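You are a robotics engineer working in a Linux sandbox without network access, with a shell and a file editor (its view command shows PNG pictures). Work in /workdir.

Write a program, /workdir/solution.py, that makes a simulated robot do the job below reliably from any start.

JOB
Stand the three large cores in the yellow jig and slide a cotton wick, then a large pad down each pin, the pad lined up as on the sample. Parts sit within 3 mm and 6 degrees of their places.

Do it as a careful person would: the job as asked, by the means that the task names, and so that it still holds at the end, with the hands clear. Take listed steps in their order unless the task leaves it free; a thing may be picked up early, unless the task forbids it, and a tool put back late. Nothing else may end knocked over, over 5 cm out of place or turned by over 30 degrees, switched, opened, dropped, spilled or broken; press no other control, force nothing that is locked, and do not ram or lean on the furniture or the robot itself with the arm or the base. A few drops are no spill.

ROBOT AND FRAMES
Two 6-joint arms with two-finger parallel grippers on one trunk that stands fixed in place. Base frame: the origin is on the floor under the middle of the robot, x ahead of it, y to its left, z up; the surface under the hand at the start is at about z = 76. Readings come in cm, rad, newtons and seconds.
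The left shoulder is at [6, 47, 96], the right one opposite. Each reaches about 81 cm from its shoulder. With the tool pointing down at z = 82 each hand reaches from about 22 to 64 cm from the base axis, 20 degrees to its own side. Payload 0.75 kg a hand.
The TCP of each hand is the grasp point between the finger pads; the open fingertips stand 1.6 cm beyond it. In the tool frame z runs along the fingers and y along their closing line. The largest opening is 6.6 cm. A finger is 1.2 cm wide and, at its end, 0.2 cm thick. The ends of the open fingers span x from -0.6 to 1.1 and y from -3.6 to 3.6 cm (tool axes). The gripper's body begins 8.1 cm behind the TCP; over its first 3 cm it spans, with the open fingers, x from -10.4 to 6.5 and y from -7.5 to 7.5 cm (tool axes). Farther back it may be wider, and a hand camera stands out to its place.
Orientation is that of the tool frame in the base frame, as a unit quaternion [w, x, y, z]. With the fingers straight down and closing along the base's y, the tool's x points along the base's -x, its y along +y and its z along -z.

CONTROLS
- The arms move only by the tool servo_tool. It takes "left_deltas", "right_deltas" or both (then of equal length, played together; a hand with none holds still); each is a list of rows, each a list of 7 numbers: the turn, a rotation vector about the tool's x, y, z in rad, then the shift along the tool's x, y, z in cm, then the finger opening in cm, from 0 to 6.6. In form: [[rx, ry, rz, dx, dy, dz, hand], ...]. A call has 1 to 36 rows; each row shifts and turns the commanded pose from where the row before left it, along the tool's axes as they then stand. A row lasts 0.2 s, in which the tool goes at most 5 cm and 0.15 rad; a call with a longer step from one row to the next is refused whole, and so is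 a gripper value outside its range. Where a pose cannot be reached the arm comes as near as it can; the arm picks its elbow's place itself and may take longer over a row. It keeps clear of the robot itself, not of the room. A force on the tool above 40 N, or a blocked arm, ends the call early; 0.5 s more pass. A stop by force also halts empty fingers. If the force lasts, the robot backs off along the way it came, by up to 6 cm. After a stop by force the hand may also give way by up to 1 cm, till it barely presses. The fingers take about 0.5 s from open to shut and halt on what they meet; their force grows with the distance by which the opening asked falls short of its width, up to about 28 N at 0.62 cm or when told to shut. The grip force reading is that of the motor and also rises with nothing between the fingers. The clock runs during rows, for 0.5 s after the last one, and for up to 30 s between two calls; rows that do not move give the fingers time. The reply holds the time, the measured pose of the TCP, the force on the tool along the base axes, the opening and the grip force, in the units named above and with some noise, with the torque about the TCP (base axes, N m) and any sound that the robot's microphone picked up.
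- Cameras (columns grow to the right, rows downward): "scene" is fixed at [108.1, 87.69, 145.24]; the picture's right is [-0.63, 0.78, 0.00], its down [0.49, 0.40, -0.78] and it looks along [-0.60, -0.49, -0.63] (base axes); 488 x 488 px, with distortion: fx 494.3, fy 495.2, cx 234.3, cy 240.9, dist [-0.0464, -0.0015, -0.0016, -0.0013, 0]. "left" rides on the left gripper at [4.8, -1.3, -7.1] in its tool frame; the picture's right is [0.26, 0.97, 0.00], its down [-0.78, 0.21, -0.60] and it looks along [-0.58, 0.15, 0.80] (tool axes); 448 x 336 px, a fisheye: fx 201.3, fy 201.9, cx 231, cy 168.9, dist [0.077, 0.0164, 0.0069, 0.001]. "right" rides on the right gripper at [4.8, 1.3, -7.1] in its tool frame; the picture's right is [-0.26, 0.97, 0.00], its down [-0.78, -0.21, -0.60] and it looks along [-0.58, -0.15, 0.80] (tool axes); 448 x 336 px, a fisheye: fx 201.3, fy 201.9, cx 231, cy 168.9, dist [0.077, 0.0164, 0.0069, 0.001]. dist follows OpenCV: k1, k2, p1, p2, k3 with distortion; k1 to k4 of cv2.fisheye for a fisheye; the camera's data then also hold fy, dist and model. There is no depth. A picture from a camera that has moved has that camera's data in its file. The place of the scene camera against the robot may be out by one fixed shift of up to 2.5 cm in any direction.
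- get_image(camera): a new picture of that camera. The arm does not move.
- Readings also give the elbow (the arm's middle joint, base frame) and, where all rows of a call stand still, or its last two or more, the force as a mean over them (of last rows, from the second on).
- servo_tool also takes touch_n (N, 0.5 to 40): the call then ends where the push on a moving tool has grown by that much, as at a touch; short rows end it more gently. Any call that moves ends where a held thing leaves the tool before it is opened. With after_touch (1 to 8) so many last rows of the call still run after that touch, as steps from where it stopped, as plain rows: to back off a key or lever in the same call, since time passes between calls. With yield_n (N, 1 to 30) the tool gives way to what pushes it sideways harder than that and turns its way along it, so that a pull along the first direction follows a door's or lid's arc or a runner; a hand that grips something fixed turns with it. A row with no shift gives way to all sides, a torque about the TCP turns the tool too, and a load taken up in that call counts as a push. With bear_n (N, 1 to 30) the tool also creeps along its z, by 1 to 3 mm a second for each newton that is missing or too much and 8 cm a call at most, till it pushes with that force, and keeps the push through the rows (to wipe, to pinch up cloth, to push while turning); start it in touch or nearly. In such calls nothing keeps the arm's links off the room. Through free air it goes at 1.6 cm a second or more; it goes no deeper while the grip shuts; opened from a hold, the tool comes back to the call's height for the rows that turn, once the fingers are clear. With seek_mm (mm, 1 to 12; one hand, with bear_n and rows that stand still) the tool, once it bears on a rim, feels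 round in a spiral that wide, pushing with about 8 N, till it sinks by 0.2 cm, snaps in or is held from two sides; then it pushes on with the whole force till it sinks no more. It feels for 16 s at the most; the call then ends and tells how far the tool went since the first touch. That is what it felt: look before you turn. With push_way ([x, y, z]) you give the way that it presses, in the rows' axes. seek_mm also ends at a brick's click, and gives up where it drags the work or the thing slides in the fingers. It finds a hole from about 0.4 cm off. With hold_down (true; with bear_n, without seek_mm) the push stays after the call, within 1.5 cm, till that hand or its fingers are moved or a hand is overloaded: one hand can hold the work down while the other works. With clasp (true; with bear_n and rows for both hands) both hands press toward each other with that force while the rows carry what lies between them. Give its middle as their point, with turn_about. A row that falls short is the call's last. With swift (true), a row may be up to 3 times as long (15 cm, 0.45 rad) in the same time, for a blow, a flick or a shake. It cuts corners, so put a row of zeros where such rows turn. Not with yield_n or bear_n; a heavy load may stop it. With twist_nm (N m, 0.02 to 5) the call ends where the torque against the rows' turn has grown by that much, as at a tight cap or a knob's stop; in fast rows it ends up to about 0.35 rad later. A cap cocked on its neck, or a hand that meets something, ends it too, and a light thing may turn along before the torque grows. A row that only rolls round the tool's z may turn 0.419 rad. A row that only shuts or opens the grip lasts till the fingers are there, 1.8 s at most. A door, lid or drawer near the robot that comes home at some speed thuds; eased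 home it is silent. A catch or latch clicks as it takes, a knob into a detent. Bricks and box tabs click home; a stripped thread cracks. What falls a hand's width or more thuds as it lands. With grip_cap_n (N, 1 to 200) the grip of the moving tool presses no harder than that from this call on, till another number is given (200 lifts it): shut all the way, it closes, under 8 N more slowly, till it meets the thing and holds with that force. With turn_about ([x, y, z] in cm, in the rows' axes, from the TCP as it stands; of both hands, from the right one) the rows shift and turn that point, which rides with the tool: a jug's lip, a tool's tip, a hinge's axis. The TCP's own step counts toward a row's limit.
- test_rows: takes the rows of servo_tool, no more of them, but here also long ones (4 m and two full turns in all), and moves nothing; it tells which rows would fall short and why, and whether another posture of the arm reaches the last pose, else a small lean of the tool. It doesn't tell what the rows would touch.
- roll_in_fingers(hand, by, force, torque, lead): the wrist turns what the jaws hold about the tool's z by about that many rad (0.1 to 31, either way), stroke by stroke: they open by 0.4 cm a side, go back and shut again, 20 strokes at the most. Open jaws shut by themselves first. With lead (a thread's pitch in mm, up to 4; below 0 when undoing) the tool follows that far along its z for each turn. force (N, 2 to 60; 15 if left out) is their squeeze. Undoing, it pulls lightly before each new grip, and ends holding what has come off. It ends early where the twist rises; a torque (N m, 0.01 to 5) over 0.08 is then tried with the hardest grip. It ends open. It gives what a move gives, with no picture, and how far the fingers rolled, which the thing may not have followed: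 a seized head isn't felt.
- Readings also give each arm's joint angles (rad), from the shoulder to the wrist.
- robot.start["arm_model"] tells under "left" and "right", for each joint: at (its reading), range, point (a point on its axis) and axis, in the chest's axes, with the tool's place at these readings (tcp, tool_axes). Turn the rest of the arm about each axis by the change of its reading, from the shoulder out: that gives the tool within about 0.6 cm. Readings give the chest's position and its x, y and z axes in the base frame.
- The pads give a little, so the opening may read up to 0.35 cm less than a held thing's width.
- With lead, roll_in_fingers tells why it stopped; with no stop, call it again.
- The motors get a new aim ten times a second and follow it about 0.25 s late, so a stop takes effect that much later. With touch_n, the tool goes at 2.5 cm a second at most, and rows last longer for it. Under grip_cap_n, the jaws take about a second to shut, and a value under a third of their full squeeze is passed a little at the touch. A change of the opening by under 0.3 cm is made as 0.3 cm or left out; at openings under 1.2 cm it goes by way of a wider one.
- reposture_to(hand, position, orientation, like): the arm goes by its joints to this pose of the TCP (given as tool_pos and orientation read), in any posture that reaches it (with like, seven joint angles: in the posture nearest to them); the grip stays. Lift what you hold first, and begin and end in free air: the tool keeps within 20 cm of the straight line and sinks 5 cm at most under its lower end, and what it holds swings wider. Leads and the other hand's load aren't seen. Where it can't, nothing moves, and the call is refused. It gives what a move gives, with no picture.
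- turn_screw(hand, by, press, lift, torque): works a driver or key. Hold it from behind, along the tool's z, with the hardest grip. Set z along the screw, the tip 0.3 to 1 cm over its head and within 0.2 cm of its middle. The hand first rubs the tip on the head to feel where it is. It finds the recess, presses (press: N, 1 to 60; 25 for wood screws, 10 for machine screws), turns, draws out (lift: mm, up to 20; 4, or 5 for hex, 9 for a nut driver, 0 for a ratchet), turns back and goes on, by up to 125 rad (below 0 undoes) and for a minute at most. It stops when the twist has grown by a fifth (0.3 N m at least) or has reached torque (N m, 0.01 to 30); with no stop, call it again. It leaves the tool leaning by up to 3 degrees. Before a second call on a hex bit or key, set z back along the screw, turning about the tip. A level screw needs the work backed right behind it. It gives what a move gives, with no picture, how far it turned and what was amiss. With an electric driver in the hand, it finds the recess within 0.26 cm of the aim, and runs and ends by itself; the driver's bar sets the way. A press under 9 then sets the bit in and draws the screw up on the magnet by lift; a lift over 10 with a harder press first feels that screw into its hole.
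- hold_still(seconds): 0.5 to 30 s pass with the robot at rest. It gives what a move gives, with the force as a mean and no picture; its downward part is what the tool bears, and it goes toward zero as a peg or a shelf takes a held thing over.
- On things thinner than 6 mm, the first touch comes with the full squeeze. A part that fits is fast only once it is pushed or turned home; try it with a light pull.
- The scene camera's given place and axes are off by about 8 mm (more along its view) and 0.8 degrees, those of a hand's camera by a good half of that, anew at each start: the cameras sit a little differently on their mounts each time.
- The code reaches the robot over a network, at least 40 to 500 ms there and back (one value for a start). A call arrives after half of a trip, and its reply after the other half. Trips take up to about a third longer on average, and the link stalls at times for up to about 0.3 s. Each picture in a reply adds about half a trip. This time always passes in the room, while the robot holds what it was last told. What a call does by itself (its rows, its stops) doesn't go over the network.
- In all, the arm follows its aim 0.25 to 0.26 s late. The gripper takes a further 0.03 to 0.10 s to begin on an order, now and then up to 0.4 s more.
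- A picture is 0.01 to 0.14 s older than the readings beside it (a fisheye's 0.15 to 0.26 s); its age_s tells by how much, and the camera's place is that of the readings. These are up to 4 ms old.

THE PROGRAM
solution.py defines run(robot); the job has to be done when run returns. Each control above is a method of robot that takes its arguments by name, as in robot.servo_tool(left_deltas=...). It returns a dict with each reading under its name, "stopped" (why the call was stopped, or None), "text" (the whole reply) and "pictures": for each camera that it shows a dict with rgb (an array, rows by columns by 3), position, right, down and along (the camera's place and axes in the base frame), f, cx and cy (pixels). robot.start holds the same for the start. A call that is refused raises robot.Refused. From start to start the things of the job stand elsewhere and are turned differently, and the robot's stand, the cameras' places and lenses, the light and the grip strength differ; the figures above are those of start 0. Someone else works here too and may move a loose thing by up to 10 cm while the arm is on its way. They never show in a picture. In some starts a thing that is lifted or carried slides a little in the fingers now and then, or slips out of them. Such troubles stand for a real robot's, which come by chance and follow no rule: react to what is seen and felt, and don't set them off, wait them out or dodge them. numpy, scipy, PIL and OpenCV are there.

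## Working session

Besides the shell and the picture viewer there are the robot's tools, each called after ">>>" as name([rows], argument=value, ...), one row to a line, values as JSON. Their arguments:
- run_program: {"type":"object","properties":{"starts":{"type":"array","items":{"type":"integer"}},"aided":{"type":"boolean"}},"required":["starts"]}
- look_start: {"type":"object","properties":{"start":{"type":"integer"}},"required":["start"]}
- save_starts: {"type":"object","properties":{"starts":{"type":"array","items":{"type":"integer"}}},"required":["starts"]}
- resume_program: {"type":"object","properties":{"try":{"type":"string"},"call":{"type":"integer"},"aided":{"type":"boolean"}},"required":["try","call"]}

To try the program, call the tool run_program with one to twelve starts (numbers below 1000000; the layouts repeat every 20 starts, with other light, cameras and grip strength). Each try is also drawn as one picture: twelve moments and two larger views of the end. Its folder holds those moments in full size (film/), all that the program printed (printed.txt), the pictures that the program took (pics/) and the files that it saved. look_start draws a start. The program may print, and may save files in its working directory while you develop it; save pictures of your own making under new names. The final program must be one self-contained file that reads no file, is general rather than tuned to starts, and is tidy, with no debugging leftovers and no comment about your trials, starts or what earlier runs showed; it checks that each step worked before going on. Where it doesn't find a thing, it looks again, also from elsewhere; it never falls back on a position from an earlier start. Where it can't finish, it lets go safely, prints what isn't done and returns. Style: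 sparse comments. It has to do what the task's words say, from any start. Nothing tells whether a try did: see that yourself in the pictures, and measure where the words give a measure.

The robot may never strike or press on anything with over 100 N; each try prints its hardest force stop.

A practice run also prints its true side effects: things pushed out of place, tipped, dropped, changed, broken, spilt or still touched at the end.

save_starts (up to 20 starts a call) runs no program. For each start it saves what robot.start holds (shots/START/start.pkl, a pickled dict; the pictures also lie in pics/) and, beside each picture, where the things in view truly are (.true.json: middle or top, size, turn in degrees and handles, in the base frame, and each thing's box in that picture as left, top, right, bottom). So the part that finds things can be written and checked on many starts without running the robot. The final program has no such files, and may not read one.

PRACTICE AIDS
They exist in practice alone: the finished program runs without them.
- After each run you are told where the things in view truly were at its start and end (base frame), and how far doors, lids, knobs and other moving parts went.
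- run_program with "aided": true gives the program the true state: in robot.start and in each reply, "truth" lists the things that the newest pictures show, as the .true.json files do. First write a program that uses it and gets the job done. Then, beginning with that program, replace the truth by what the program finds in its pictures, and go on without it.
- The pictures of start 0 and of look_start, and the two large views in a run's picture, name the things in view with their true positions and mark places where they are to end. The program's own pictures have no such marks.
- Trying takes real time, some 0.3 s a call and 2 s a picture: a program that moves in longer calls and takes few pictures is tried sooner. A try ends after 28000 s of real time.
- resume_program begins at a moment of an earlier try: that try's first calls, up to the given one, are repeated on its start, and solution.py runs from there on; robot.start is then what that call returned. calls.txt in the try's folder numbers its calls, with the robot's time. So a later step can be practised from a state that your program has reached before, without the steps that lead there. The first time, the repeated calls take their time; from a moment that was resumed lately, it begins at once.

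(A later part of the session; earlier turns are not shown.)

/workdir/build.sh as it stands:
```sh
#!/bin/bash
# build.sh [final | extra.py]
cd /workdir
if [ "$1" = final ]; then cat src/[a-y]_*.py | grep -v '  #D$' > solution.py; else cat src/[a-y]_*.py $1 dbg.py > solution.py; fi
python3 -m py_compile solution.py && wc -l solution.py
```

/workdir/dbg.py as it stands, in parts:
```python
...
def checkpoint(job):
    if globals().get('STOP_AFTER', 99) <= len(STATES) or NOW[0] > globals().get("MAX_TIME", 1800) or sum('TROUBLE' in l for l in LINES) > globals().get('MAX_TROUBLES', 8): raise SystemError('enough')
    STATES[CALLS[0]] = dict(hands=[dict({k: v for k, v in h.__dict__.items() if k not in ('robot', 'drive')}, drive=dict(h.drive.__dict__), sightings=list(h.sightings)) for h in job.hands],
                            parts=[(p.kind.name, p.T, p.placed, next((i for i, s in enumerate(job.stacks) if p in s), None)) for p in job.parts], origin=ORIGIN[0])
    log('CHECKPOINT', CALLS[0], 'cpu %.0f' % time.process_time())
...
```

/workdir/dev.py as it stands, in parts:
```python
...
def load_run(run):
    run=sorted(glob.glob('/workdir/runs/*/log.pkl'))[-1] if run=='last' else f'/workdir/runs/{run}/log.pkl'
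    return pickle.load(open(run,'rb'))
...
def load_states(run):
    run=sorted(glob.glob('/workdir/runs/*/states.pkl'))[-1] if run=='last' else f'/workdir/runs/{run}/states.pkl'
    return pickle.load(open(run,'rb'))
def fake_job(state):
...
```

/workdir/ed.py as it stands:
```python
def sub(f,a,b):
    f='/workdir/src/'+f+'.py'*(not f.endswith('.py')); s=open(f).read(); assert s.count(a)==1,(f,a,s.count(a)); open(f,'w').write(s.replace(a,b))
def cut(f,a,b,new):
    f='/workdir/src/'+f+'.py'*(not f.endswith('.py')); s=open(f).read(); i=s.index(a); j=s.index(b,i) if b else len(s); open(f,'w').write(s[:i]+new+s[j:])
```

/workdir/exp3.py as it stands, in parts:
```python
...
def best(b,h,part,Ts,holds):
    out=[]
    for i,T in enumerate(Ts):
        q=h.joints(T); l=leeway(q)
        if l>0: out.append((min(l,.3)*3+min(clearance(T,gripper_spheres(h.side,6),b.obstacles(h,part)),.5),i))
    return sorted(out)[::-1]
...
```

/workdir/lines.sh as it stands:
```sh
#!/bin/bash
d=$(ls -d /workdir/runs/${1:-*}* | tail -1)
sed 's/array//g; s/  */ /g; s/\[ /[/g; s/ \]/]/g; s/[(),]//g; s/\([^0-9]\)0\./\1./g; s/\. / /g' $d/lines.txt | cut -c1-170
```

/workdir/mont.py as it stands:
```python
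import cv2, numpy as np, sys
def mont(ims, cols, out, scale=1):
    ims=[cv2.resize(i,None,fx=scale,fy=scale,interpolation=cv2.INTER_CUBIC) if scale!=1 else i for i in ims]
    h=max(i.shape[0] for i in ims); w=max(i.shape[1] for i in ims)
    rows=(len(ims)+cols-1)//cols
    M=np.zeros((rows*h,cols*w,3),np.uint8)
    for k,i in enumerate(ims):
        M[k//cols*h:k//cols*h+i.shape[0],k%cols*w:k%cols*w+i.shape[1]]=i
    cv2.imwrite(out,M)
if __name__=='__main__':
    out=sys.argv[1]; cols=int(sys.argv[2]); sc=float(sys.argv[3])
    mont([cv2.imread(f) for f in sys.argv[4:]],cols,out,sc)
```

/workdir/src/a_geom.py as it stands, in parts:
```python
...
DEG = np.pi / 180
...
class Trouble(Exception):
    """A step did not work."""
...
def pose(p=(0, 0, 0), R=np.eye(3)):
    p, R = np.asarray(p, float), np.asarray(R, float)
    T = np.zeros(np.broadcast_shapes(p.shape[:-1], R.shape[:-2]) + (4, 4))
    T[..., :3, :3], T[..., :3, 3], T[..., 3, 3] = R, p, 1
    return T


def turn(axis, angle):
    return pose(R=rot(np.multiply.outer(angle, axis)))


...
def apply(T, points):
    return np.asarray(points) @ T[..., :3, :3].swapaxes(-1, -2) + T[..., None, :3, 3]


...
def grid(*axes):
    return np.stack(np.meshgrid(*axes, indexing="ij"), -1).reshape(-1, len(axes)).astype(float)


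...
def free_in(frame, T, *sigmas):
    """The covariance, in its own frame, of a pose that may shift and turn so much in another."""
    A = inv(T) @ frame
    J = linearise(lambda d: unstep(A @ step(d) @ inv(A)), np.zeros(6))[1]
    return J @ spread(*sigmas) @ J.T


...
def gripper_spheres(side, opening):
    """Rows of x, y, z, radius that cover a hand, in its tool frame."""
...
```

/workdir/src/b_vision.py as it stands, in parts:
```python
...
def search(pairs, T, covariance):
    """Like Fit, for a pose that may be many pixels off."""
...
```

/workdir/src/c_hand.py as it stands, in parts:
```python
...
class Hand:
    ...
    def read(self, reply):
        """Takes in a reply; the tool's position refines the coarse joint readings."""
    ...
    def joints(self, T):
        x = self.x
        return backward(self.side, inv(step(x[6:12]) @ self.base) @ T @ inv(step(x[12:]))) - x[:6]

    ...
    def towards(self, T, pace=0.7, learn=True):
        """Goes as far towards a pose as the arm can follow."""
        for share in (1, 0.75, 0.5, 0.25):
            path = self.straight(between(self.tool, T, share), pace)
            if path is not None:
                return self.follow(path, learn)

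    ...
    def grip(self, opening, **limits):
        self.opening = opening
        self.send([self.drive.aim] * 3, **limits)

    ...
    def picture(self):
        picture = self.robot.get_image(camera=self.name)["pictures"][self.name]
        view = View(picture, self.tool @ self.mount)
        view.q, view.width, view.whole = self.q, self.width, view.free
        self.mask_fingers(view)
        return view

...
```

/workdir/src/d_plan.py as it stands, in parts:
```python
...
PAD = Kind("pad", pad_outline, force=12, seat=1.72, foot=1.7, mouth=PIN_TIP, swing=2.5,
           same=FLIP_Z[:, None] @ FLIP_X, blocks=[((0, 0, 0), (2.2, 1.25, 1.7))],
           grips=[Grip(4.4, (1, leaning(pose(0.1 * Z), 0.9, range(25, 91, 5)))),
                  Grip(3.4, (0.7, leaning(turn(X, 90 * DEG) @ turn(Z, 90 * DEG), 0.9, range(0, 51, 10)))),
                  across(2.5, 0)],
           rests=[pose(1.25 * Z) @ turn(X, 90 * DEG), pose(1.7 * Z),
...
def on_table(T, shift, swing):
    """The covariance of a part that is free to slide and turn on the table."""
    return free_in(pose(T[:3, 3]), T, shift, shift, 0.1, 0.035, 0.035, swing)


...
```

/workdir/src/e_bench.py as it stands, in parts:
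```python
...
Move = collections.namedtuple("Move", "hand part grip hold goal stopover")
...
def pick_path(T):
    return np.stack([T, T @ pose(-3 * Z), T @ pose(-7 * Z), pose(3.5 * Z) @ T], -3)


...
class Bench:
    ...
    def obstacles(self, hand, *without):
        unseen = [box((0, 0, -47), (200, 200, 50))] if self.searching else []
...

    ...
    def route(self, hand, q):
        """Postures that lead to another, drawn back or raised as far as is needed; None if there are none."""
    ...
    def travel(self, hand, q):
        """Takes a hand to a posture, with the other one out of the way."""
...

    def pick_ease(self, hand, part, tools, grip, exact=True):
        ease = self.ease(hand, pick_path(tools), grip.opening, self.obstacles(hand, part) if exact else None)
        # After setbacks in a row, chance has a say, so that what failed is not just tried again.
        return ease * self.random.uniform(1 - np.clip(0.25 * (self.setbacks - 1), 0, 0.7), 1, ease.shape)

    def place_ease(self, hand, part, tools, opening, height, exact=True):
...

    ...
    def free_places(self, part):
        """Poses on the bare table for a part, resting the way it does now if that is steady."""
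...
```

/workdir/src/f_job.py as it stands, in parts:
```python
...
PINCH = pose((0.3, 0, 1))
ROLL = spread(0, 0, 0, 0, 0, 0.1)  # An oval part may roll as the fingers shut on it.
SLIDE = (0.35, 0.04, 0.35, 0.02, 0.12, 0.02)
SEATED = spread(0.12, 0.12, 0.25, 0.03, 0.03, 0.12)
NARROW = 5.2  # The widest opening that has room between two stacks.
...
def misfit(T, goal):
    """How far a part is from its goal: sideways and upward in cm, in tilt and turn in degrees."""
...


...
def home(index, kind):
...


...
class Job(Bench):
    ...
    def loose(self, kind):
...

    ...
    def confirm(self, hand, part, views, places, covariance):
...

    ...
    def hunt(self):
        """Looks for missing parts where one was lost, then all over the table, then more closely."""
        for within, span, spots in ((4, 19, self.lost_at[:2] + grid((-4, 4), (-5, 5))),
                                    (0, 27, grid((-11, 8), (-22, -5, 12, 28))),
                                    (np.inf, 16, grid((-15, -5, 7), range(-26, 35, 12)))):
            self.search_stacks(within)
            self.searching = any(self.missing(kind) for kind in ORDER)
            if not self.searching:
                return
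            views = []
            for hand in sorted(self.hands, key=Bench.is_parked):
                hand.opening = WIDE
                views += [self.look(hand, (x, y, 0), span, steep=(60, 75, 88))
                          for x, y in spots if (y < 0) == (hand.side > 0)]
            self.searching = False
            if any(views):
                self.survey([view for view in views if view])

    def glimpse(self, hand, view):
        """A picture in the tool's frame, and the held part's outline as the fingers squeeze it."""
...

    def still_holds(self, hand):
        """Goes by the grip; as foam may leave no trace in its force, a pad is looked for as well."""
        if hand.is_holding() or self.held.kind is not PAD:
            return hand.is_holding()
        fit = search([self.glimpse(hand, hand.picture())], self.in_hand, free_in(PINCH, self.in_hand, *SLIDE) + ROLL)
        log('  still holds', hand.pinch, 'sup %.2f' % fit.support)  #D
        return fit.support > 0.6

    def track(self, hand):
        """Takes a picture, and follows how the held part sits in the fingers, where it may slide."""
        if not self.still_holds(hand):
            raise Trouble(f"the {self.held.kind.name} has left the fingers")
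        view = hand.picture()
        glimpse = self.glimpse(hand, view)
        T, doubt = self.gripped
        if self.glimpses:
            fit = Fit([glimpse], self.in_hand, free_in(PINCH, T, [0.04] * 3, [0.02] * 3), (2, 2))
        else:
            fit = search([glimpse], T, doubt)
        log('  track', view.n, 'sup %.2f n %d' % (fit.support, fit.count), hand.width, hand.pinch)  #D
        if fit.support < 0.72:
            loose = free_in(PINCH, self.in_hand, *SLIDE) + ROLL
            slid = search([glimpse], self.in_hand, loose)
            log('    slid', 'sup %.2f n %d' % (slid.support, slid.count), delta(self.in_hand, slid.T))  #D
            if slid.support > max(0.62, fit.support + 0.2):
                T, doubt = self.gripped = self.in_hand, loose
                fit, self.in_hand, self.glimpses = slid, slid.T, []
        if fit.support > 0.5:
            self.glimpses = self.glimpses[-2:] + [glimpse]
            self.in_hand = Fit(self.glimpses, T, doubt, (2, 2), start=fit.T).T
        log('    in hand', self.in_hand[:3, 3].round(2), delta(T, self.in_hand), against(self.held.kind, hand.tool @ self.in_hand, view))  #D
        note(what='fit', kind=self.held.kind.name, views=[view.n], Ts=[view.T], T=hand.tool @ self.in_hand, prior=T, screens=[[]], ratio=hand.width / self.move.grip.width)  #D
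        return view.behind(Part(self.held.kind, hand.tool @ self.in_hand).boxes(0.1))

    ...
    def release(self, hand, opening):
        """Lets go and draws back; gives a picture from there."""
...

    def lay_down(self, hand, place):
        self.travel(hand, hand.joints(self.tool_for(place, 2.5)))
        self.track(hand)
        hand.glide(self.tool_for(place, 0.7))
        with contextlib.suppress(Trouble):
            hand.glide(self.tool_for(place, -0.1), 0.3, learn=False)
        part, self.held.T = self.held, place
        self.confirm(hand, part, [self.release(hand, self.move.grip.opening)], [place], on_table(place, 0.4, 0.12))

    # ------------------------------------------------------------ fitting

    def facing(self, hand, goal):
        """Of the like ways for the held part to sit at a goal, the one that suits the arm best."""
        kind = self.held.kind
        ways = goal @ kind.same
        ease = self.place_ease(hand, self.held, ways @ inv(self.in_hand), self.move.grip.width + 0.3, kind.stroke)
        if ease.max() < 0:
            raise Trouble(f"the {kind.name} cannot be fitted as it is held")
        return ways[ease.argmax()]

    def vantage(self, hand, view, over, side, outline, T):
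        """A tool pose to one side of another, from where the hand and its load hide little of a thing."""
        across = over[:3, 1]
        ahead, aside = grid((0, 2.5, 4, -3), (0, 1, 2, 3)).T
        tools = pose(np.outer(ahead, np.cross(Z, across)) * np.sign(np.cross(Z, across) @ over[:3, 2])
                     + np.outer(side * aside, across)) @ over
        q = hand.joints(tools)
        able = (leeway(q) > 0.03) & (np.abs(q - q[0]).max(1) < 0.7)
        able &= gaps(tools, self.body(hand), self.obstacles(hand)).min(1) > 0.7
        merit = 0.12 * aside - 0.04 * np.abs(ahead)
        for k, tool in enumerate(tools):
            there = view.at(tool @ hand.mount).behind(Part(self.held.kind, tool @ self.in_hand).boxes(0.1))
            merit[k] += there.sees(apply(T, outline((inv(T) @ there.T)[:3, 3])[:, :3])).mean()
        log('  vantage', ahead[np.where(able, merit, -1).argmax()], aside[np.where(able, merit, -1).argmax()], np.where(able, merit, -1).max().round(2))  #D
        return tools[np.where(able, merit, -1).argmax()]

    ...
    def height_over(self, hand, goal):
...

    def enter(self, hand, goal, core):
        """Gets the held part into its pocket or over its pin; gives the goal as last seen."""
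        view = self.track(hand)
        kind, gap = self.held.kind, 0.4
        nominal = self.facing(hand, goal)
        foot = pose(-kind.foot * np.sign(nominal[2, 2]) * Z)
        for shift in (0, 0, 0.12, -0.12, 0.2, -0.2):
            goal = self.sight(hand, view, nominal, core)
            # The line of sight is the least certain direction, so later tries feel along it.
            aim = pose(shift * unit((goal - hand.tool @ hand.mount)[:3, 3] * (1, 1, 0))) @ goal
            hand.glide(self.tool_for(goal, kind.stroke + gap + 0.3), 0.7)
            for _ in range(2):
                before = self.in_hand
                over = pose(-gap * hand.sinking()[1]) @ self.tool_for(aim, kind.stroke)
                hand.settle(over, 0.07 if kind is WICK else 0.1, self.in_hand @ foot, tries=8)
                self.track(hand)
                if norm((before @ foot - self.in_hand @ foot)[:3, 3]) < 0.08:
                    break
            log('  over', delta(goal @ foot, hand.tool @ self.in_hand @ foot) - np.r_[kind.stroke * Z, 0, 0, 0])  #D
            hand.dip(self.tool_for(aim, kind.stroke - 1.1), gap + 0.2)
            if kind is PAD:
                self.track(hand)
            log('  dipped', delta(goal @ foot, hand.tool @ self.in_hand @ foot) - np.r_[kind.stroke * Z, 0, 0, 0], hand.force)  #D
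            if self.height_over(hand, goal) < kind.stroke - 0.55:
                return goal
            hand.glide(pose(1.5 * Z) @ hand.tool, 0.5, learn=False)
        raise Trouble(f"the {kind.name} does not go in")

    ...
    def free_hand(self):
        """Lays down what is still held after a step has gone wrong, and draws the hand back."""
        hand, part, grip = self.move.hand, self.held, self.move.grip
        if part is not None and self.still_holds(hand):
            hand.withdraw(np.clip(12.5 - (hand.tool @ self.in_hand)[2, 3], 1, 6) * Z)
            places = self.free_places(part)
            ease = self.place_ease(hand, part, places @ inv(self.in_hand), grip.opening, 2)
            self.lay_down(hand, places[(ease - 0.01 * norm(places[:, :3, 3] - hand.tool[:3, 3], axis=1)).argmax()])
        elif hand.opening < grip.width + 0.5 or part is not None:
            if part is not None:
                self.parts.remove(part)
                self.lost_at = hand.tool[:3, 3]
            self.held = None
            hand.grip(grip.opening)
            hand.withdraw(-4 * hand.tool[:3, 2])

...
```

```bash
cd /workdir; export OMP_NUM_THREADS=1; cat > e1.py <<'E'
from ed import *
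sub('f_job','SLIDE = (0.35, 0.04, 0.35, 0.02, 0.12, 0.02)\n','')
sub('f_job','''    def still_holds(self, hand):''','''    def find_in_hand(self, glimpse):
        """Where the held part has slid to, and the doubt allowed for that; it seldom tips as well."""
        doubts = [free_in(PINCH, self.in_hand, 0.45, 0.04, 0.45, 0.02, tip, 0.02) + ROLL for tip in (0.025, 0.12)]
        slid, tipped = (search([glimpse], self.in_hand, doubt) for doubt in doubts)
        return (tipped, doubts[1]) if tipped.support > slid.support + 0.1 else (slid, doubts[0])

    def still_holds(self, hand):''')
sub('f_job','''        fit = search([self.glimpse(hand, hand.picture())], self.in_hand, free_in(PINCH, self.in_hand, *SLIDE) + ROLL)
''','''        fit = self.find_in_hand(self.glimpse(hand, hand.picture()))[0]
''')
sub('f_job','''            loose = free_in(PINCH, self.in_hand, *SLIDE) + ROLL
            slid = search([glimpse], self.in_hand, loose)
''','''            slid, loose = self.find_in_hand(glimpse)
''')
cut('f_job','    def lay_down(self','    # ------------------------------------------------------------ fitting','''    def over_table(self, hand, places):
        """The tool poses that rest the held part at these places, or just above if the fingers need that."""
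        tools, spheres = places @ inv(self.in_hand), gripper_spheres(hand.side, self.move.grip.opening)
        lowest = (apply(tools, spheres[:, :3])[..., 2] - spheres[:, 3]).min(-1)
        return pose(np.multiply.outer(np.clip(-lowest, 0, 0.8), Z)) @ tools

    def lay_down(self, hand, place):
        self.travel(hand, hand.joints(pose(2.5 * Z) @ self.over_table(hand, place)))
        self.track(hand)
        tool = self.over_table(hand, place)
        hand.towards(pose(0.7 * Z) @ tool)
        with contextlib.suppress(Trouble):
            hand.towards(pose(-0.1 * Z) @ tool, 0.3, learn=False)
        if (hand.tool - tool)[2, 3] > 1:
            raise Trouble(f"the {self.held.kind.name} cannot be brought down to the table")
        part, self.held.T = self.held, place
        self.confirm(hand, part, [self.release(hand, self.move.grip.opening)], [place], on_table(place, 0.4, 0.12))

    def put_aside(self, hand):
        """Lays the held part down at a handy free place."""
        places = self.free_places(self.held)
        places = places[::len(places) // 1000 + 1]
        tools = self.over_table(hand, places)
        ease = self.vary(self.place_ease(hand, self.held, tools, self.move.grip.opening, 2))
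        for k in np.argsort(0.01 * norm((tools - hand.tool)[:, :3, 3], axis=1) - ease)[:12]:
            if ease[k] > 0 and self.route(hand, hand.joints(pose(2.5 * Z) @ tools[k])):
                return self.lay_down(hand, places[k])
        raise Trouble(f"there is no place to lay the {self.held.kind.name} down")

''')
cut('f_job','    def facing(self','    def vantage','''    def facing(self, hand, goal):
        """Of the like ways for the held part to sit at a goal, the one that suits the arm best."""
        kind = self.held.kind
        # A pad that has rolled in the fingers may go on askew, and be turned afterwards.
        for askew in (0, 8, -8, 16, -16) if kind is PAD else (0,):
            ways = goal @ turn(Z, askew * DEG) @ kind.same
            ease = self.place_ease(hand, self.held, ways @ inv(self.in_hand), self.move.grip.width + 0.3, kind.stroke)
            if ease.max() > 0:
                return ways[ease.argmax()]
        raise Trouble(f"the {kind.name} cannot be fitted as it is held")

''')
sub('f_job','''            if self.height_over(hand, goal) < kind.stroke - 0.55:
''','''            beside = misfit(hand.tool @ self.in_hand @ foot, goal)[0]
            if self.height_over(hand, goal) < kind.stroke - 0.55 and beside < 0.6:
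''')
sub('f_job','''            places = self.free_places(part)
            ease = self.place_ease(hand, part, places @ inv(self.in_hand), grip.opening, 2)
            self.lay_down(hand, places[(ease - 0.01 * norm(places[:, :3, 3] - hand.tool[:3, 3], axis=1)).argmax()])
''','''            self.put_aside(hand)
''')
sub('e_bench','''    def pick_ease(self, hand, part, tools, grip, exact=True):
        ease = self.ease(hand, pick_path(tools), grip.opening, self.obstacles(hand, part) if exact else None)
        # After setbacks in a row, chance has a say, so that what failed is not just tried again.
        return ease * self.random.uniform(1 - np.clip(0.25 * (self.setbacks - 1), 0, 0.7), 1, ease.shape)
''','''    def vary(self, ease):
        """After setbacks in a row, chance has a say, so that what failed is not just tried again."""
        return ease * self.random.uniform(1 - np.clip(0.25 * (self.setbacks - 1), 0, 0.7), 1, ease.shape)

    def pick_ease(self, hand, part, tools, grip, exact=True):
        boxes = self.obstacles(hand, part) if exact else None
        return self.vary(self.ease(hand, pick_path(tools), grip.opening, boxes))
''')
sub('f_job','''        for within, span, spots in ((4, 19, self.lost_at[:2] + grid((-4, 4), (-5, 5))),
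                                    (0, 27, grid((-11, 8), (-22, -5, 12, 28))),
                                    (np.inf, 16, grid((-15, -5, 7), range(-26, 35, 12)))):
''','''        rounds = [(4, 19, self.lost_at[:2] + grid((-4, 4), (-5, 5))), (0, 27, grid((-11, 8), (-22, -5, 12, 28))),
                  (np.inf, 16, grid((-15, -5, 7), range(-26, 35, 12)))]
        for within, span, spots in rounds[::-1] if self.setbacks > 3 else rounds:
''')
E
python3 e1.py && ./build.sh && cat > t.py <<'E'
exec(open('dev.py').read())
L=load_run('020_start14'); P={e['n']:e for e in L if e['k']=='pic'}; S=load_states('020_start14'); print(sorted(S))
N=[e for e in L if e['k']=='note' and e.get('what')=='fit']
for call,n,idx in ((354,125,1),(451,155,2)):
    job=fake_job(S[call]); p=P[n]; hand=job.hands[p['hand']=='right']; hand.q=p['q']; hand.width=p['width']
    e=[x for x in N if n in x['views']][-1]
    job.held=min(job.loose(PAD),key=lambda q:norm(q.T[:3,3]-e['T'][:3,3])); job.in_hand=inv(p['tool'])@e['T']
    job.move=Move(hand,job.held,PAD.grips[0],None,0,None)
    try: print(job.facing(hand,home(idx,PAD)).round(2))
    except Trouble as t: print(t)
    job.lay_down=lambda h,pl:print('lay',pl.round(2),(job.over_table(h,pl)-pl@inv(job.in_hand))[2,3])
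    t=time.time(); job.put_aside(hand); print(time.time()-t)
E
python3 t.py
```

```text
1767 solution.py
[26, 50, 79, 95, 119, 135, 159, 190, 214, 282, 312, 337, 354, 387, 413, 433, 451]
[[ 0.14 -0.99  0.    0.  ]
 [ 0.99  0.14  0.    0.  ]
 [ 0.    0.    1.    6.97]
 [ 0.    0.    0.    1.  ]]
lay [[  0.17   0.    -0.98 -10.  ]
 [ -0.98   0.    -0.17 -24.  ]
 [  0.     1.     0.     1.25]
 [  0.     0.     0.     1.  ]] 0.5649977718069104
1.1781303882598877
[[ 0.14 -0.99  0.    0.  ]
 [ 0.99  0.14  0.    6.6 ]
 [ 0.    0.    1.    6.97]
 [ 0.    0.    0.    1.  ]]
lay [[ -0.17   0.    -0.98 -16.  ]
 [ -0.98  -0.     0.17  -9.  ]
 [  0.     1.     0.     1.25]
 [  0.     0.     0.     1.  ]] 0.2731937855464528
1.5804486274719238
```

```bash
cd /workdir; sed -i 's/"MAX_TIME", 1800/"MAX_TIME", 2600/; s/MAX_TROUBLES'"'"', 8/MAX_TROUBLES'"'"', 14/' dbg.py; ./build.sh
```

```text
1767 solution.py
```

>>> run_program(starts=[23,28,30,34,36,38,21,24], aided=true)

```text
start 23: the program ran to its end; ended at 805 s after 366 calls; force stops 0; side effects: none; picture: runs/021_start23/film.png
truly, at the start (base frame, cm): large core middle [43.1, 29.3, 77.3], turned 83.0 degrees; cotton wick middle [38.0, -2.9, 77.8], turned -90.0 degrees; large pad middle [42.9, -19.4, 77.2], turned 56.0 degrees; large core middle [38.2, 18.5, 77.3], turned 79.0 degrees; cotton wick middle [38.0, -6.5, 77.8], turned -90.0 degrees; large pad middle [46.2, -26.2, 77.2], turned 76.0 degrees; large core middle [40.1, 9.0, 77.3], turned 80.0 degrees; cotton wick middle [38.0, -10.1, 77.8], turned -90.0 degrees; large pad middle [37.0, -27.9, 77.2], turned -14.0 degrees; bench scale tare button middle [57.4, 16.5, 77.9], slid to -0.0 (shut 0.0, open 0.2)
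truly, at the end (base frame, cm): large core middle [48.5, 4.6, 81.2], turned 90.0 degrees; cotton wick middle [48.5, 4.6, 83.1], turned 9.0 degrees; large pad middle [48.5, -2.0, 83.0], turned -88.0 degrees; large core middle [48.5, -2.0, 81.2], turned 90.0 degrees; cotton wick middle [48.5, -2.0, 83.1], turned -22.0 degrees; large pad middle [48.5, -8.6, 83.0], turned 90.0 degrees; large core middle [48.5, -8.6, 81.2], turned 90.0 degrees; large pad middle [48.5, 4.6, 83.0], turned 88.0 degrees; vaporiser core middle [62.5, 45.9, 77.2], turned 78.0 degrees; vaporiser core middle [61.3, 55.1, 77.2], turned 97.0 degrees; vaporiser core middle [60.8, 41.3, 77.2], turned -86.0 degrees; vaporiser core middle [60.6, 50.3, 77.2], turned 82.0 degrees; bench scale tare button middle [57.4, 16.5, 77.9], slid to -0.0 (shut 0.0, open 0.2); core tray middle [68.5, 48.5, 78.1], turned -90.0 degrees
truly, parts that move: bench scale tare button slides from 0 (shut) to 2 (open) mm: -0 at the start, -0 to -0 on the way, -0 at the end
Setback: a pad does not sit right yet.
Done: each of the three cores stands in the jig with its wick and its pad.

start 28: the program ran to its end; ended at 681 s after 316 calls; force stops 0; side effects: none; picture: runs/021_start28/film.png
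truly, at the start (base frame, cm): large core middle [40.7, 27.7, 77.3], turned 116.0 degrees; cotton wick middle [33.0, -2.9, 77.8], turned -90.0 degrees; large pad middle [51.2, -27.7, 77.2], turned 1.0 degrees; large core middle [32.8, 16.4, 77.3], turned 69.0 degrees; cotton wick middle [33.0, -6.5, 77.8], turned -90.0 degrees; large pad middle [36.0, -23.7, 77.2], turned 19.0 degrees; large core middle [29.5, 5.4, 77.3], turned 89.0 degrees; cotton wick middle [33.0, -10.1, 77.8], turned -90.0 degrees; large pad middle [49.1, -20.2, 77.2], turned -156.0 degrees; bench scale tare button middle [52.4, 16.5, 77.9], slid to -0.0 (shut 0.0, open 0.2); batch card middle [56.0, 2.0, 76.1], turned -86.0 degrees; bench scale middle [61.0, 22.0, 76.9], turned -90.0 degrees; rubber stamp middle [68.0, 2.0, 79.9], turned -90.0 degrees
truly, at the end (base frame, cm): large core middle [43.5, 4.6, 81.2], turned 90.0 degrees; cotton wick middle [43.6, 4.6, 83.1], turned -161.0 degrees; large pad middle [43.4, -2.0, 83.0], turned 90.0 degrees; large core middle [43.5, -8.6, 81.2], turned 90.0 degrees; large pad middle [43.5, -8.6, 83.0], turned 92.0 degrees; large core middle [43.5, -2.0, 81.2], turned 90.0 degrees; large pad middle [43.6, 4.7, 83.0], turned -90.0 degrees; vaporiser core middle [57.5, 45.9, 77.2], turned 78.0 degrees; vaporiser core middle [55.8, 41.3, 77.2], turned -86.0 degrees; vaporiser core middle [56.3, 55.1, 77.2], turned 97.0 degrees; vaporiser core middle [55.6, 50.3, 77.2], turned 82.0 degrees; core tray middle [63.5, 48.5, 78.1], turned -90.0 degrees; finished core middle [66.7, 48.2, 77.3], turned 81.0 degrees; bench scale tare button middle [52.4, 16.5, 77.9], slid to -0.0 (shut 0.0, open 0.2); finished core middle [65.9, 54.1, 77.3], turned 104.0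 degrees; bench scale middle [61.0, 22.0, 76.9], turned -90.0 degrees
truly, parts that move: bench scale tare button slides from 0 (shut) to 2 (open) mm: -0 at the start, -0 to -0 on the way, -0 at the end
Done: each of the three cores stands in the jig with its wick and its pad.

start 30: the program ran to its end; ended at 834 s after 402 calls; force stops 0; side effects: none; picture: runs/021_start30/film.png
truly, at the start (base frame, cm): large core middle [46.0, 27.8, 77.3], turned 82.0 degrees; cotton wick middle [38.0, -2.9, 77.8], turned -90.0 degrees; large pad middle [39.2, -17.9, 77.2], turned 68.0 degrees; large core middle [37.7, 19.4, 77.3], turned 70.0 degrees; cotton wick middle [38.0, -6.5, 77.8], turned -90.0 degrees; large pad middle [58.3, -15.2, 77.2], turned -143.0 degrees; large core middle [37.6, 5.7, 77.3], turned 102.0 degrees; cotton wick middle [38.0, -10.1, 77.8], turned -90.0 degrees; large pad middle [43.5, -3.3, 77.2], turned -164.0 degrees; bench scale tare button middle [57.4, 16.5, 77.9], slid to -0.0 (shut 0.0, open 0.2); batch card middle [61.0, 2.0, 76.1], turned -86.0 degrees
truly, at the end (base frame, cm): large core middle [48.5, -2.0, 81.2], turned 90.0 degrees; cotton wick middle [48.5, 4.6, 83.1], turned 25.0 degrees; large pad middle [48.5, -8.5, 83.0], turned 87.0 degrees; large core middle [48.5, -8.6, 81.2], turned 90.0 degrees; cotton wick middle [48.6, -2.1, 83.1], turned 1.0 degrees; large pad middle [48.6, -2.1, 83.0], turned 91.0 degrees; large core middle [48.5, 4.6, 81.2], turned 90.0 degrees; large pad middle [48.5, 4.6, 83.0], turned 90.0 degrees; vaporiser core middle [62.5, 45.9, 77.2], turned 78.0 degrees; vaporiser core middle [61.3, 55.1, 77.2], turned 97.0 degrees; vaporiser core middle [60.7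, 41.3, 77.2], turned -86.0 degrees; vaporiser core middle [60.5, 50.3, 77.2], turned 82.0 degrees; bench scale tare button middle [57.4, 16.5, 77.9], slid to -0.0 (shut 0.0, open 0.2); core tray middle [68.5, 48.5, 78.1], turned -90.0 degrees
truly, parts that move: bench scale tare button slides from 0 (shut) to 2 (open) mm: -0 at the start, -0 to -0 on the way, -0 at the end
Done: each of the three cores stands in the jig with its wick and its pad.

start 34: the program ran to its end; ended at 845 s after 369 calls; force stops 0; side effects: none; picture: runs/021_start34/film.png
truly, at the start (base frame, cm): large core middle [45.8, 32.7, 77.3], turned 108.0 degrees; cotton wick middle [38.0, 2.1, 77.8], turned -90.0 degrees; large pad middle [38.7, -19.5, 77.2], turned 25.0 degrees; large core middle [34.9, 22.8, 77.3], turned 98.0 degrees; cotton wick middle [38.0, -1.5, 77.8], turned -90.0 degrees; large pad middle [32.9, -12.5, 77.2], turned 147.0 degrees; large core middle [37.6, 10.4, 77.3], turned 108.0 degrees; cotton wick middle [38.0, -5.1, 77.8], turned -90.0 degrees; large pad middle [47.2, -16.7, 77.2], turned -131.0 degrees; bench scale tare button middle [57.4, 21.5, 77.9], slid to -0.0 (shut 0.0, open 0.2); batch card middle [61.0, 7.0, 76.1], turned -86.0 degrees; ink pad middle [73.5, -5.0, 76.8], turned -90.0 degrees; sponge middle [73.0, -19.0, 77.6]
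truly, at the end (base frame, cm): large core middle [48.5, 3.0, 81.2], turned 90.0 degrees; large pad middle [48.5, -3.5, 83.0], turned 91.0 degrees; large core middle [48.5, -3.6, 81.2], turned 90.0 degrees; cotton wick middle [48.5, 9.6, 83.1], turned -1.0 degrees; large pad middle [48.5, 9.6, 83.0], turned 89.0 degrees; large core middle [48.5, 9.5, 81.2], turned 90.0 degrees; large pad middle [48.5, 3.0, 83.0], turned -90.0 degrees; vaporiser core middle [62.5, 50.9, 77.2], turned 78.0 degrees; vaporiser core middle [60.8, 46.3, 77.2], turned -86.0 degrees; vaporiser core middle [60.6, 55.3, 77.2], turned 82.0 degrees; vaporiser core middle [61.3, 60.1, 77.2], turned 97.0 degrees; bench scale tare button middle [57.4, 21.5, 77.9], slid to -0.0 (shut 0.0, open 0.2)
truly, parts that move: bench scale tare button slides from 0 (shut) to 2 (open) mm: -0 at the start, -0 to -0 on the way, -0 at the end
Done: each of the three cores stands in the jig with its wick and its pad.

start 36: the program ran to its end; ended at 927 s after 407 calls; force stops 0; side effects: none; picture: runs/021_start36/film.png
truly, at the start (base frame, cm): large core middle [41.3, 28.3, 77.3], turned 72.0 degrees; cotton wick middle [33.0, -2.9, 77.8], turned -90.0 degrees; large pad middle [29.1, -20.0, 77.2], turned -61.0 degrees; large core middle [34.9, 15.4, 77.3], turned 100.0 degrees; cotton wick middle [33.0, -6.5, 77.8], turned -90.0 degrees; large pad middle [52.2, -20.2, 77.2], turned 0.0 degrees; large core middle [32.2, 4.6, 77.3], turned 92.0 degrees; cotton wick middle [33.0, -10.1, 77.8], turned -90.0 degrees; large pad middle [38.7, -9.9, 77.2], turned 128.0 degrees; bench scale tare button middle [52.4, 16.5, 77.9], slid to -0.0 (shut 0.0, open 0.2); bench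 scale middle [61.0, 22.0, 76.9], turned -90.0 degrees; batch card middle [56.0, 2.0, 76.1], turned -86.0 degrees; vaporiser core middle [55.8, 41.3, 77.2], turned -86.0 degrees; vaporiser core middle [57.5, 45.9, 77.2], turned 78.0 degrees; rubber stamp middle [68.0, 2.0, 79.9], turned -90.0 degrees; vaporiser core middle [55.6, 50.3, 77.2], turned 82.0 degrees
truly, at the end (base frame, cm): large core middle [43.5, -2.0, 81.2], turned 90.0 degrees; cotton wick middle [43.5, 4.6, 83.1], turned -3.0 degrees; large pad middle [43.5, -2.0, 83.0], turned 89.0 degrees; large core middle [43.5, -8.6, 81.2], turned 90.0 degrees; cotton wick middle [43.5, -2.0, 83.1], turned -69.0 degrees; large pad middle [43.6, -8.6, 83.0], turned 93.0 degrees; large core middle [43.5, 4.5, 81.2], turned 90.0 degrees; large pad middle [43.5, 4.6, 83.0], turned 88.0 degrees; vaporiser core middle [57.5, 45.9, 77.2], turned 78.0 degrees; vaporiser core middle [55.8, 41.3, 77.2], turned -86.0 degrees; vaporiser core middle [56.3, 55.1, 77.2], turned 97.0 degrees; vaporiser core middle [55.6, 50.3, 77.2], turned 82.0 degrees; core tray middle [63.5, 48.5, 78.1], turned -90.0 degrees; bench scale tare button middle [52.4, 16.5, 77.9], slid to -0.0 (shut 0.0, open 0.2); finished core middle [66.7, 48.2, 77.3], turned 81.0 degrees; finished core middle [65.9, 54.1, 77.3], turned 104.0 degrees
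truly, parts that move: bench scale tare button slides from 0 (shut) to 2 (open) mm: -0 at the start, -0 to -0 on the way, -0 at the end
Setback: the pad has left the fingers.
Done: each of the three cores stands in the jig with its wick and its pad.

start 38: the program ran to its end; ended at 1086 s after 447 calls; force stops 0; side effects: none; picture: runs/021_start38/film.png
truly, at the start (base frame, cm): large core middle [34.7, 23.7, 77.3], turned 94.0 degrees; cotton wick middle [33.0, -2.9, 77.8], turned -90.0 degrees; large pad middle [51.9, -15.0, 77.2], turned 25.0 degrees; large core middle [30.9, 16.0, 77.3], turned 101.0 degrees; cotton wick middle [33.0, -6.5, 77.8], turned -90.0 degrees; large pad middle [39.0, -4.8, 77.2], turned -162.0 degrees; large core middle [32.4, 5.3, 77.3], turned 80.0 degrees; cotton wick middle [33.0, -10.1, 77.8], turned -90.0 degrees; large pad middle [37.9, -20.1, 77.2], turned -166.0 degrees; bench scale tare button middle [52.4, 16.5, 77.9], slid to -0.0 (shut 0.0, open 0.2); batch card middle [56.0, 2.0, 76.1], turned -86.0 degrees; bench scale middle [61.0, 22.0, 76.9], turned -90.0 degrees; ink pad middle [68.5, -10.0, 76.8], turned -90.0 degrees; rubber stamp middle [68.0, 2.0, 79.9], turned -90.0 degrees; sponge middle [68.0, -24.0, 77.6]
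truly, at the end (base frame, cm): large core middle [43.5, -2.0, 81.2], turned 90.0 degrees; cotton wick middle [43.5, 4.6, 83.1], turned 1.0 degrees; large pad middle [43.6, -1.9, 83.0], turned -90.0 degrees; large core middle [43.5, -8.6, 81.2], turned 90.0 degrees; cotton wick middle [43.6, -1.9, 83.1], turned -70.0 degrees; large pad middle [43.5, 4.6, 83.0], turned -89.0 degrees; large core middle [43.5, 4.6, 81.2], turned 90.0 degrees; large pad middle [43.5, -8.5, 83.0], turned -88.0 degrees; vaporiser core middle [57.5, 45.9, 77.2], turned 78.0 degrees; vaporiser core middle [55.7, 41.3, 77.2], turned -86.0 degrees; vaporiser core middle [56.3, 55.1, 77.2], turned 97.0 degrees; vaporiser core middle [55.5, 50.3, 77.2], turned 82.0 degrees; core tray middle [63.5, 48.5, 78.1], turned -90.0 degrees; finished core middle [66.7, 48.2, 77.3], turned 81.0 degrees; bench scale tare button middle [52.4, 16.5, 77.9], slid to -0.0 (shut 0.0, open 0.2); finished core middle [65.9, 54.1, 77.3], turned 104.0 degrees
truly, parts that move: bench scale tare button slides from 0 (shut) to 2 (open) mm: -0 at the start, -0 to -0 on the way, -0 at the end
Setback: the pad has left the fingers.
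Done: each of the three cores stands in the jig with its wick and its pad.

start 21: the program ran to its end; ended at 765 s after 364 calls; force stops 0; side effects: none; picture: runs/021_start21/film.png
truly, at the start (base frame, cm): large core middle [48.2, 27.3, 77.3], turned 113.0 degrees; cotton wick middle [38.0, -2.9, 77.8], turned -90.0 degrees; large pad middle [37.3, 2.4, 77.2], turned 16.0 degrees; large core middle [36.1, 15.8, 77.3], turned 93.0 degrees; cotton wick middle [38.0, -6.5, 77.8], turned -90.0 degrees; large pad middle [59.4, -19.2, 77.2], turned 100.0 degrees; large core middle [36.3, 8.3, 77.3], turned 89.0 degrees; cotton wick middle [38.0, -10.1, 77.8], turned -90.0 degrees; large pad middle [41.3, -24.0, 77.2], turned 1.0 degrees; bench scale tare button middle [57.4, 16.5, 77.9], slid to -0.0 (shut 0.0, open 0.2); batch card middle [61.0, 2.0, 76.1], turned -86.0 degrees
truly, at the end (base frame, cm): large core middle [48.5, 4.5, 81.2], turned 90.0 degrees; cotton wick middle [48.5, 4.5, 83.1], turned 1.0 degrees; large pad middle [48.5, 4.5, 83.0], turned -88.0 degrees; large core middle [48.5, -2.0, 81.2], turned 91.0 degrees; cotton wick middle [48.5, -2.0, 83.1], turned 177.0 degrees; large pad middle [48.5, -8.5, 83.0], turned -90.0 degrees; large core middle [48.5, -8.6, 81.2], turned 90.0 degrees; large pad middle [48.5, -2.0, 83.0], turned 91.0 degrees; vaporiser core middle [62.5, 45.9, 77.2], turned 78.0 degrees; vaporiser core middle [61.3, 55.1, 77.2], turned 97.0 degrees; vaporiser core middle [60.8, 41.3, 77.2], turned -86.0 degrees; vaporiser core middle [60.6, 50.3, 77.2], turned 82.0 degrees; bench scale tare button middle [57.4, 16.5, 77.9], slid to -0.0 (shut 0.0, open 0.2); core tray middle [68.5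, 48.5, 78.1], turned -90.0 degrees
truly, parts that move: bench scale tare button slides from 0 (shut) to 2 (open) mm: -0 at the start, -0 to -0 on the way, -0 at the end
Setback: the fingers did not shut squarely on a wick.
Setback: a wick is not where it was.
Done: each of the three cores stands in the jig with its wick and its pad.

start 24: the program ran to its end; ended at 849 s after 379 calls; force stops 0; side effects: none; picture: runs/021_start24/film.png
truly, at the start (base frame, cm): large core middle [35.1, 22.2, 77.3], turned 91.0 degrees; cotton wick middle [38.0, -2.9, 77.8], turned -90.0 degrees; large pad middle [55.6, -19.3, 77.2], turned -63.0 degrees; large core middle [39.3, 15.3, 77.3], turned 83.0 degrees; cotton wick middle [38.0, -6.5, 77.8], turned -90.0 degrees; large pad middle [37.4, -23.6, 77.2], turned 97.0 degrees; large core middle [39.0, 3.3, 77.3], turned 79.0 degrees; cotton wick middle [38.0, -10.1, 77.8], turned -90.0 degrees; large pad middle [45.8, -14.8, 77.3], turned 79.0 degrees; bench scale tare button middle [57.4, 16.5, 77.9], slid to -0.0 (shut 0.0, open 0.2)
truly, at the end (base frame, cm): large core middle [48.5, 4.6, 81.2], turned 90.0 degrees; cotton wick middle [48.5, 4.6, 83.1], turned 0.0 degrees; large pad middle [48.5, -1.9, 83.0], turned 90.0 degrees; large core middle [48.5, -2.0, 81.2], turned 90.0 degrees; large pad middle [48.6, -8.7, 83.0], turned 90.0 degrees; large core middle [48.5, -8.6, 81.2], turned 90.0 degrees; large pad middle [48.5, 4.6, 83.0], turned -90.0 degrees; vaporiser core middle [62.5, 45.9, 77.2], turned 78.0 degrees; vaporiser core middle [61.3, 55.1, 77.2], turned 97.0 degrees; vaporiser core middle [60.7, 41.3, 77.2], turned -86.0 degrees; vaporiser core middle [60.5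, 50.3, 77.2], turned 82.0 degrees; bench scale tare button middle [57.4, 16.5, 77.9], slid to -0.0 (shut 0.0, open 0.2); core tray middle [68.5, 48.5, 78.1], turned -90.0 degrees
truly, parts that move: bench scale tare button slides from 0 (shut) to 2 (open) mm: -0 at the start, -0 to -0 on the way, -0 at the end
Done: each of the three cores stands in the jig with its wick and its pad.
```

View /workdir/runs/021_start23/film.png

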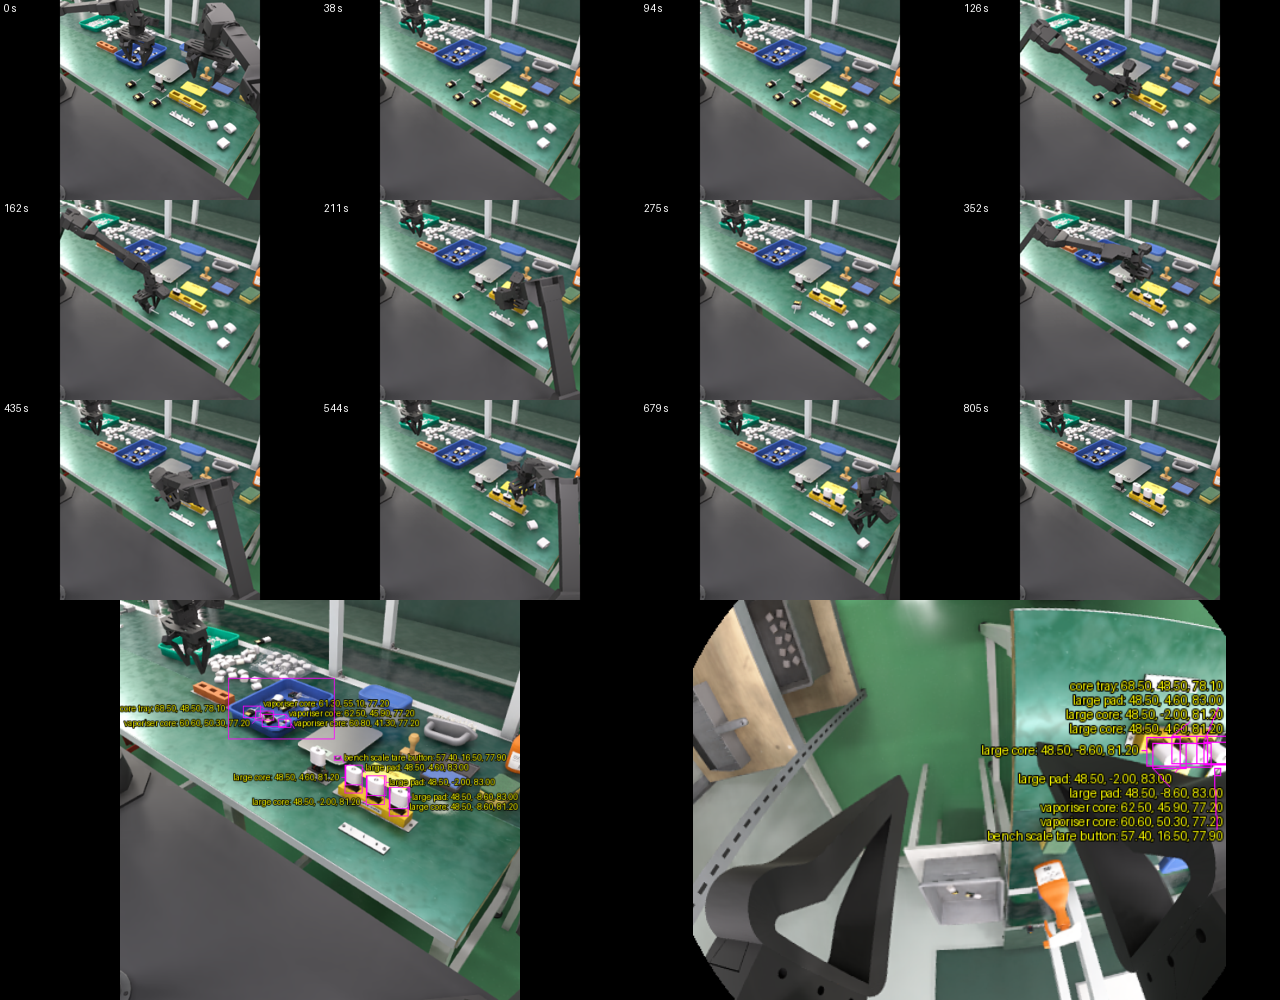

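```bash
cd /workdir; ls runs/021_start23/film; cat shots/0/*scene*.true.json shots/0/pics/*scene*.true.json 2>/dev/null | head -c 2500; ./lines.sh 021_start21 | grep -v settle | awk '/MOVE wick/{f=1} f' | head -60
```

```text
00_0s.png
01_38s.png
02_94s.png
03_126s.png
04_162s.png
05_211s.png
06_275s.png
07_352s.png
08_435s.png
09_544s.png
10_679s.png
11_805s.png
{"time_s": 0.0, "things": [{"name": "large core", "centre": [41.8, 23.8, 77.3], "size": [4.5, 2.5, 9.3], "yaw": 79.0, "tilt": 85, "foot_top_z": [75.7, 78.9], "box": [184, 211, 223, 230]}, {"name": "cotton wick", "centre": [43.0, -2.9, 77.8], "size": [0.8, 0.8, 2.4], "yaw": -90.0, "tilt": 0, "foot_top_z": [76.6, 79.0], "box": [117, 177, 121, 187]}, {"name": "large pad", "centre": [36.9, -2.2, 77.2], "size": [4.4, 2.5, 3.4], "yaw": 14.0, "tilt": 90, "foot_top_z": [76.0, 78.5], "box": [129, 168, 150, 183]}, {"name": "large core", "centre": [44.8, 16.7, 77.3], "size": [4.5, 2.5, 9.3], "yaw": 91.0, "tilt": 85, "foot_top_z": [75.7, 78.9], "box": [154, 204, 190, 225]}, {"name": "cotton wick", "centre": [43.0, -6.5, 77.8], "size": [0.8, 0.8, 2.4], "yaw": -90.0, "tilt": 0, "foot_top_z": [76.6, 79.0], "box": [107, 173, 113, 183]}, {"name": "large pad", "centre": [39.3, -18.3, 77.2], "size": [4.4, 2.5, 3.4], "yaw": -23.0, "tilt": 90, "foot_top_z": [76.0, 78.5], "box": [83, 151, 102, 166]}, {"name": "large core", "centre": [43.4, 8.5, 77.3], "size": [4.5, 2.5, 9.3], "yaw": 95.0, "tilt": 85, "foot_top_z": [75.7, 78.9], "box": [139, 189, 168, 207]}, {"name": "cotton wick", "centre": [43.0, -10.1, 77.8], "size": [0.8, 0.8, 2.4], "yaw": -90.0, "tilt": 0, "foot_top_z": [76.6, 79.0], "box": [99, 168, 103, 177]}, {"name": "large pad", "centre": [34.9, 6.8, 77.2], "size": [4.4, 2.5, 3.4], "yaw": 95.0, "tilt": 90, "foot_top_z": [76.0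, 78.5], "box": [159, 176, 180, 192]}, {"name": "batch card", "centre": [66.0, 2.0, 76.1], "size": [12.7, 7.6, 0.2], "yaw": -86.0, "tilt": 0, "foot_top_z": [75.9, 76.3], "box": [23, 222, 88, 260]}]}317 MOVE wick left [-10.5 -.9] .8 32d 6.6 
331 locate wick [46] sup .98 n 50 moved [.03 .04 -  .8 -.] true [-.02 -.04 .] 0 1 -90
331 locate pad [46] sup .97 n 73 moved [-.01 .11 -.03 - .3 .1] true [  -.1  -.12] 90 89 0
334 locate wick [46 47] sup .82 n 100 moved [.07 .09 .06 -.2 .6 -.1] true [-.06 -.09 -.06] 0 1 -90
337 locate wick [46 47 48] sup .79 n 150 moved [ .03 .04 -.1 -.1 .] true [-.06 -.12 -.1] 0 1 -90
339 grip .72 8.4 [-1.7 .9 -.7]
342 track 49 sup .95 n 21 .72 8.0
342 in hand [.47 -.01 1.4] [-.08 -.01 -.02 .1 -.6 -.1] [-.14 -.16 -.04] 0 1 90
342 vantage .0 3.0 1.36
348 track 50 sup .95 n 22 .72 8.6
348 in hand [.46 -.01 1.4] [-.1 -.01 -.01 .2 -.9 .1] [-.09 .04 -.05] 1 0 -90
348 vantage .0 3.0 1.36
351 track 51 sup 1.00 n 21 .72 8.4
351 in hand [.47 -.01 1.4] [-.09 -.01 -.02 .2 -.9 .1] [.06 .04 .01] 1 0 90
351 locate core [50 51] sup .87 n 144 moved [-.02 -.02 -.02 -.1 .7 -.1] true [.02 .02 -.03] 0 1 0
364 track 52 sup .95 n 21 .72 8.7
364 in hand [.47 -.01 1.4] [-.09 -.01 -.02 .2 -.9 .1] [  .08 -.] 2 1 90
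364 over [-.01 -.06 .38  .3 .3]
367 dipped [.17 -.23 -1.13 -.2 -.1 -.3] [6.9 -9.5 .8]
369 down 2.4 [.06 -.1 2.45 -.3 -.2 -.3] [4.4 -5.8 -1.3] .72 8.6
371 down 1.2 [ -.11 1.3 -.3 - -.1] [1.2 -1.7 -2.4] .72 8.1
373 down -.15 [.03 -.1 .07 -.2 -.3 -.3] [-3 4.6 .] .72 8.3
378 locate wick [53] sup .79 n 43 moved [-.06 -.15 -.44  .3 .2] true [.06 .05 .49] 0 0 90
378 misfit [.16 -.44 .28 .17]
378 CHECKPOINT 167 cpu 66
378 MOVE wick right [-10.5 -8.1] .8 25d -6.6 
390 locate wick [54] sup .88 n 50 moved [.09 .03 .02 .3 .6 -.] true [-.08 -.03 -.02] 0 1 -90
390 locate pad [54] sup .00 n 0 moved [  - -  -.] true [-.01   -.15] 90 89 0
393 locate wick [54 55] sup .88 n 100 moved [.09 .05 .05 .3 .7 -.1] true [-.08 -.05 -.05] 0 1 -90
397 locate wick [54 55 56] sup .81 n 150 moved [-.02 - -.01  -.1 -.] true [-.06 -.05 -.04] 0 1 -90
400 grip .68 18.2 [1.8 4.3 .]
402 track 57 sup .85 n 26 .68 18.0
402 in hand [.53  1.43] [.02  -.02 .1 .7 .1] [-.11 -.05 -.09] 0 1 -89
402 vantage .0 3.0 1.36
408 track 58 sup .92 n 26 .68 17.7
408 in hand [.53 - 1.43] [.02 - -.02 .2 .5 .] [-.15 -.05 .04] 1 0 -89
408 vantage .0 3.0 1.36
411 track 59 sup .96 n 26 .68 18.0
411 in hand [.52 - 1.44] [.02 - -.02 .1 .1 .] [-.12 -.01 .] 1 0 -89
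411 locate core [58 59] sup .91 n 139 moved [.05 .05 -.01 -.2 .6 -.1] true [-.05 -.05 -.04] 0 1 0
426 track 60 sup .96 n 26 .68 17.8
426 in hand [.52 -.01 1.45] [.01 -.01   -.2 -.1] [-.17 -.09 .02] 0 0 -89
426 over [.11 .14 .44 .3 -.5 .3]
429 dipped [-.07 .03 -1.11  .1 -.1] [.8 .1 -1.9]
430 down 2.4 [-.13 -.03 2.41 .1 .1 -.1] [1.8 .8 -.9] .68 17.5
432 down 1.2 [-.13 -.04 1.25 - .2 .1] [-3.4 -2.4 -.8] .68 18.4
434 down -.15 [-.04 -.01  .1 - .1] [2.6 3.3 -1.] .68 18.3
438 locate wick [61] sup .95 n 37 moved [-.01 .02 .01 -.3 - .1] true [.01 -.02 .04] 0 0 -89
438 misfit [.03 .01 .31 .06]
438 CHECKPOINT 199 cpu 73
438 MOVE wick right [-10.5 -4.5] .8 25d .0 
445 locate wick [62] sup .96 n 50 moved [.07 .01 .03 -.3 .8 -.2] true [-.06 -.01 -.03] 0 1 -90
445 locate pad [62] sup .87 n 47 moved [-.05 .02 .07 .2 -.2 .6] true [.03 -.02 -.22] 90 89 0
447 locate wick [62 63] sup .93 n 100 moved [.07 .02 .02 -.5 .9 -.2] true [-.06 -.02 -.02] 0 1 -90
452 locate wick [62 63 64] sup .91 n 150 moved [-.01  .01 .2  -.1] true [-.06 -.02 -.03] 0 1 -90
454 STOP stopped in row 3 right hand: the held thing left the tool; the commanded pose is now the measured one
454 grip .42 8.5 [-2.5 -6.2 -.1]
454 TROUBLE the fingers did not shut squarely on a wick
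458 CHECKPOINT 209 cpu 76
458 MOVE wick right [-10.4 -4.5] .8 25d .0 
```

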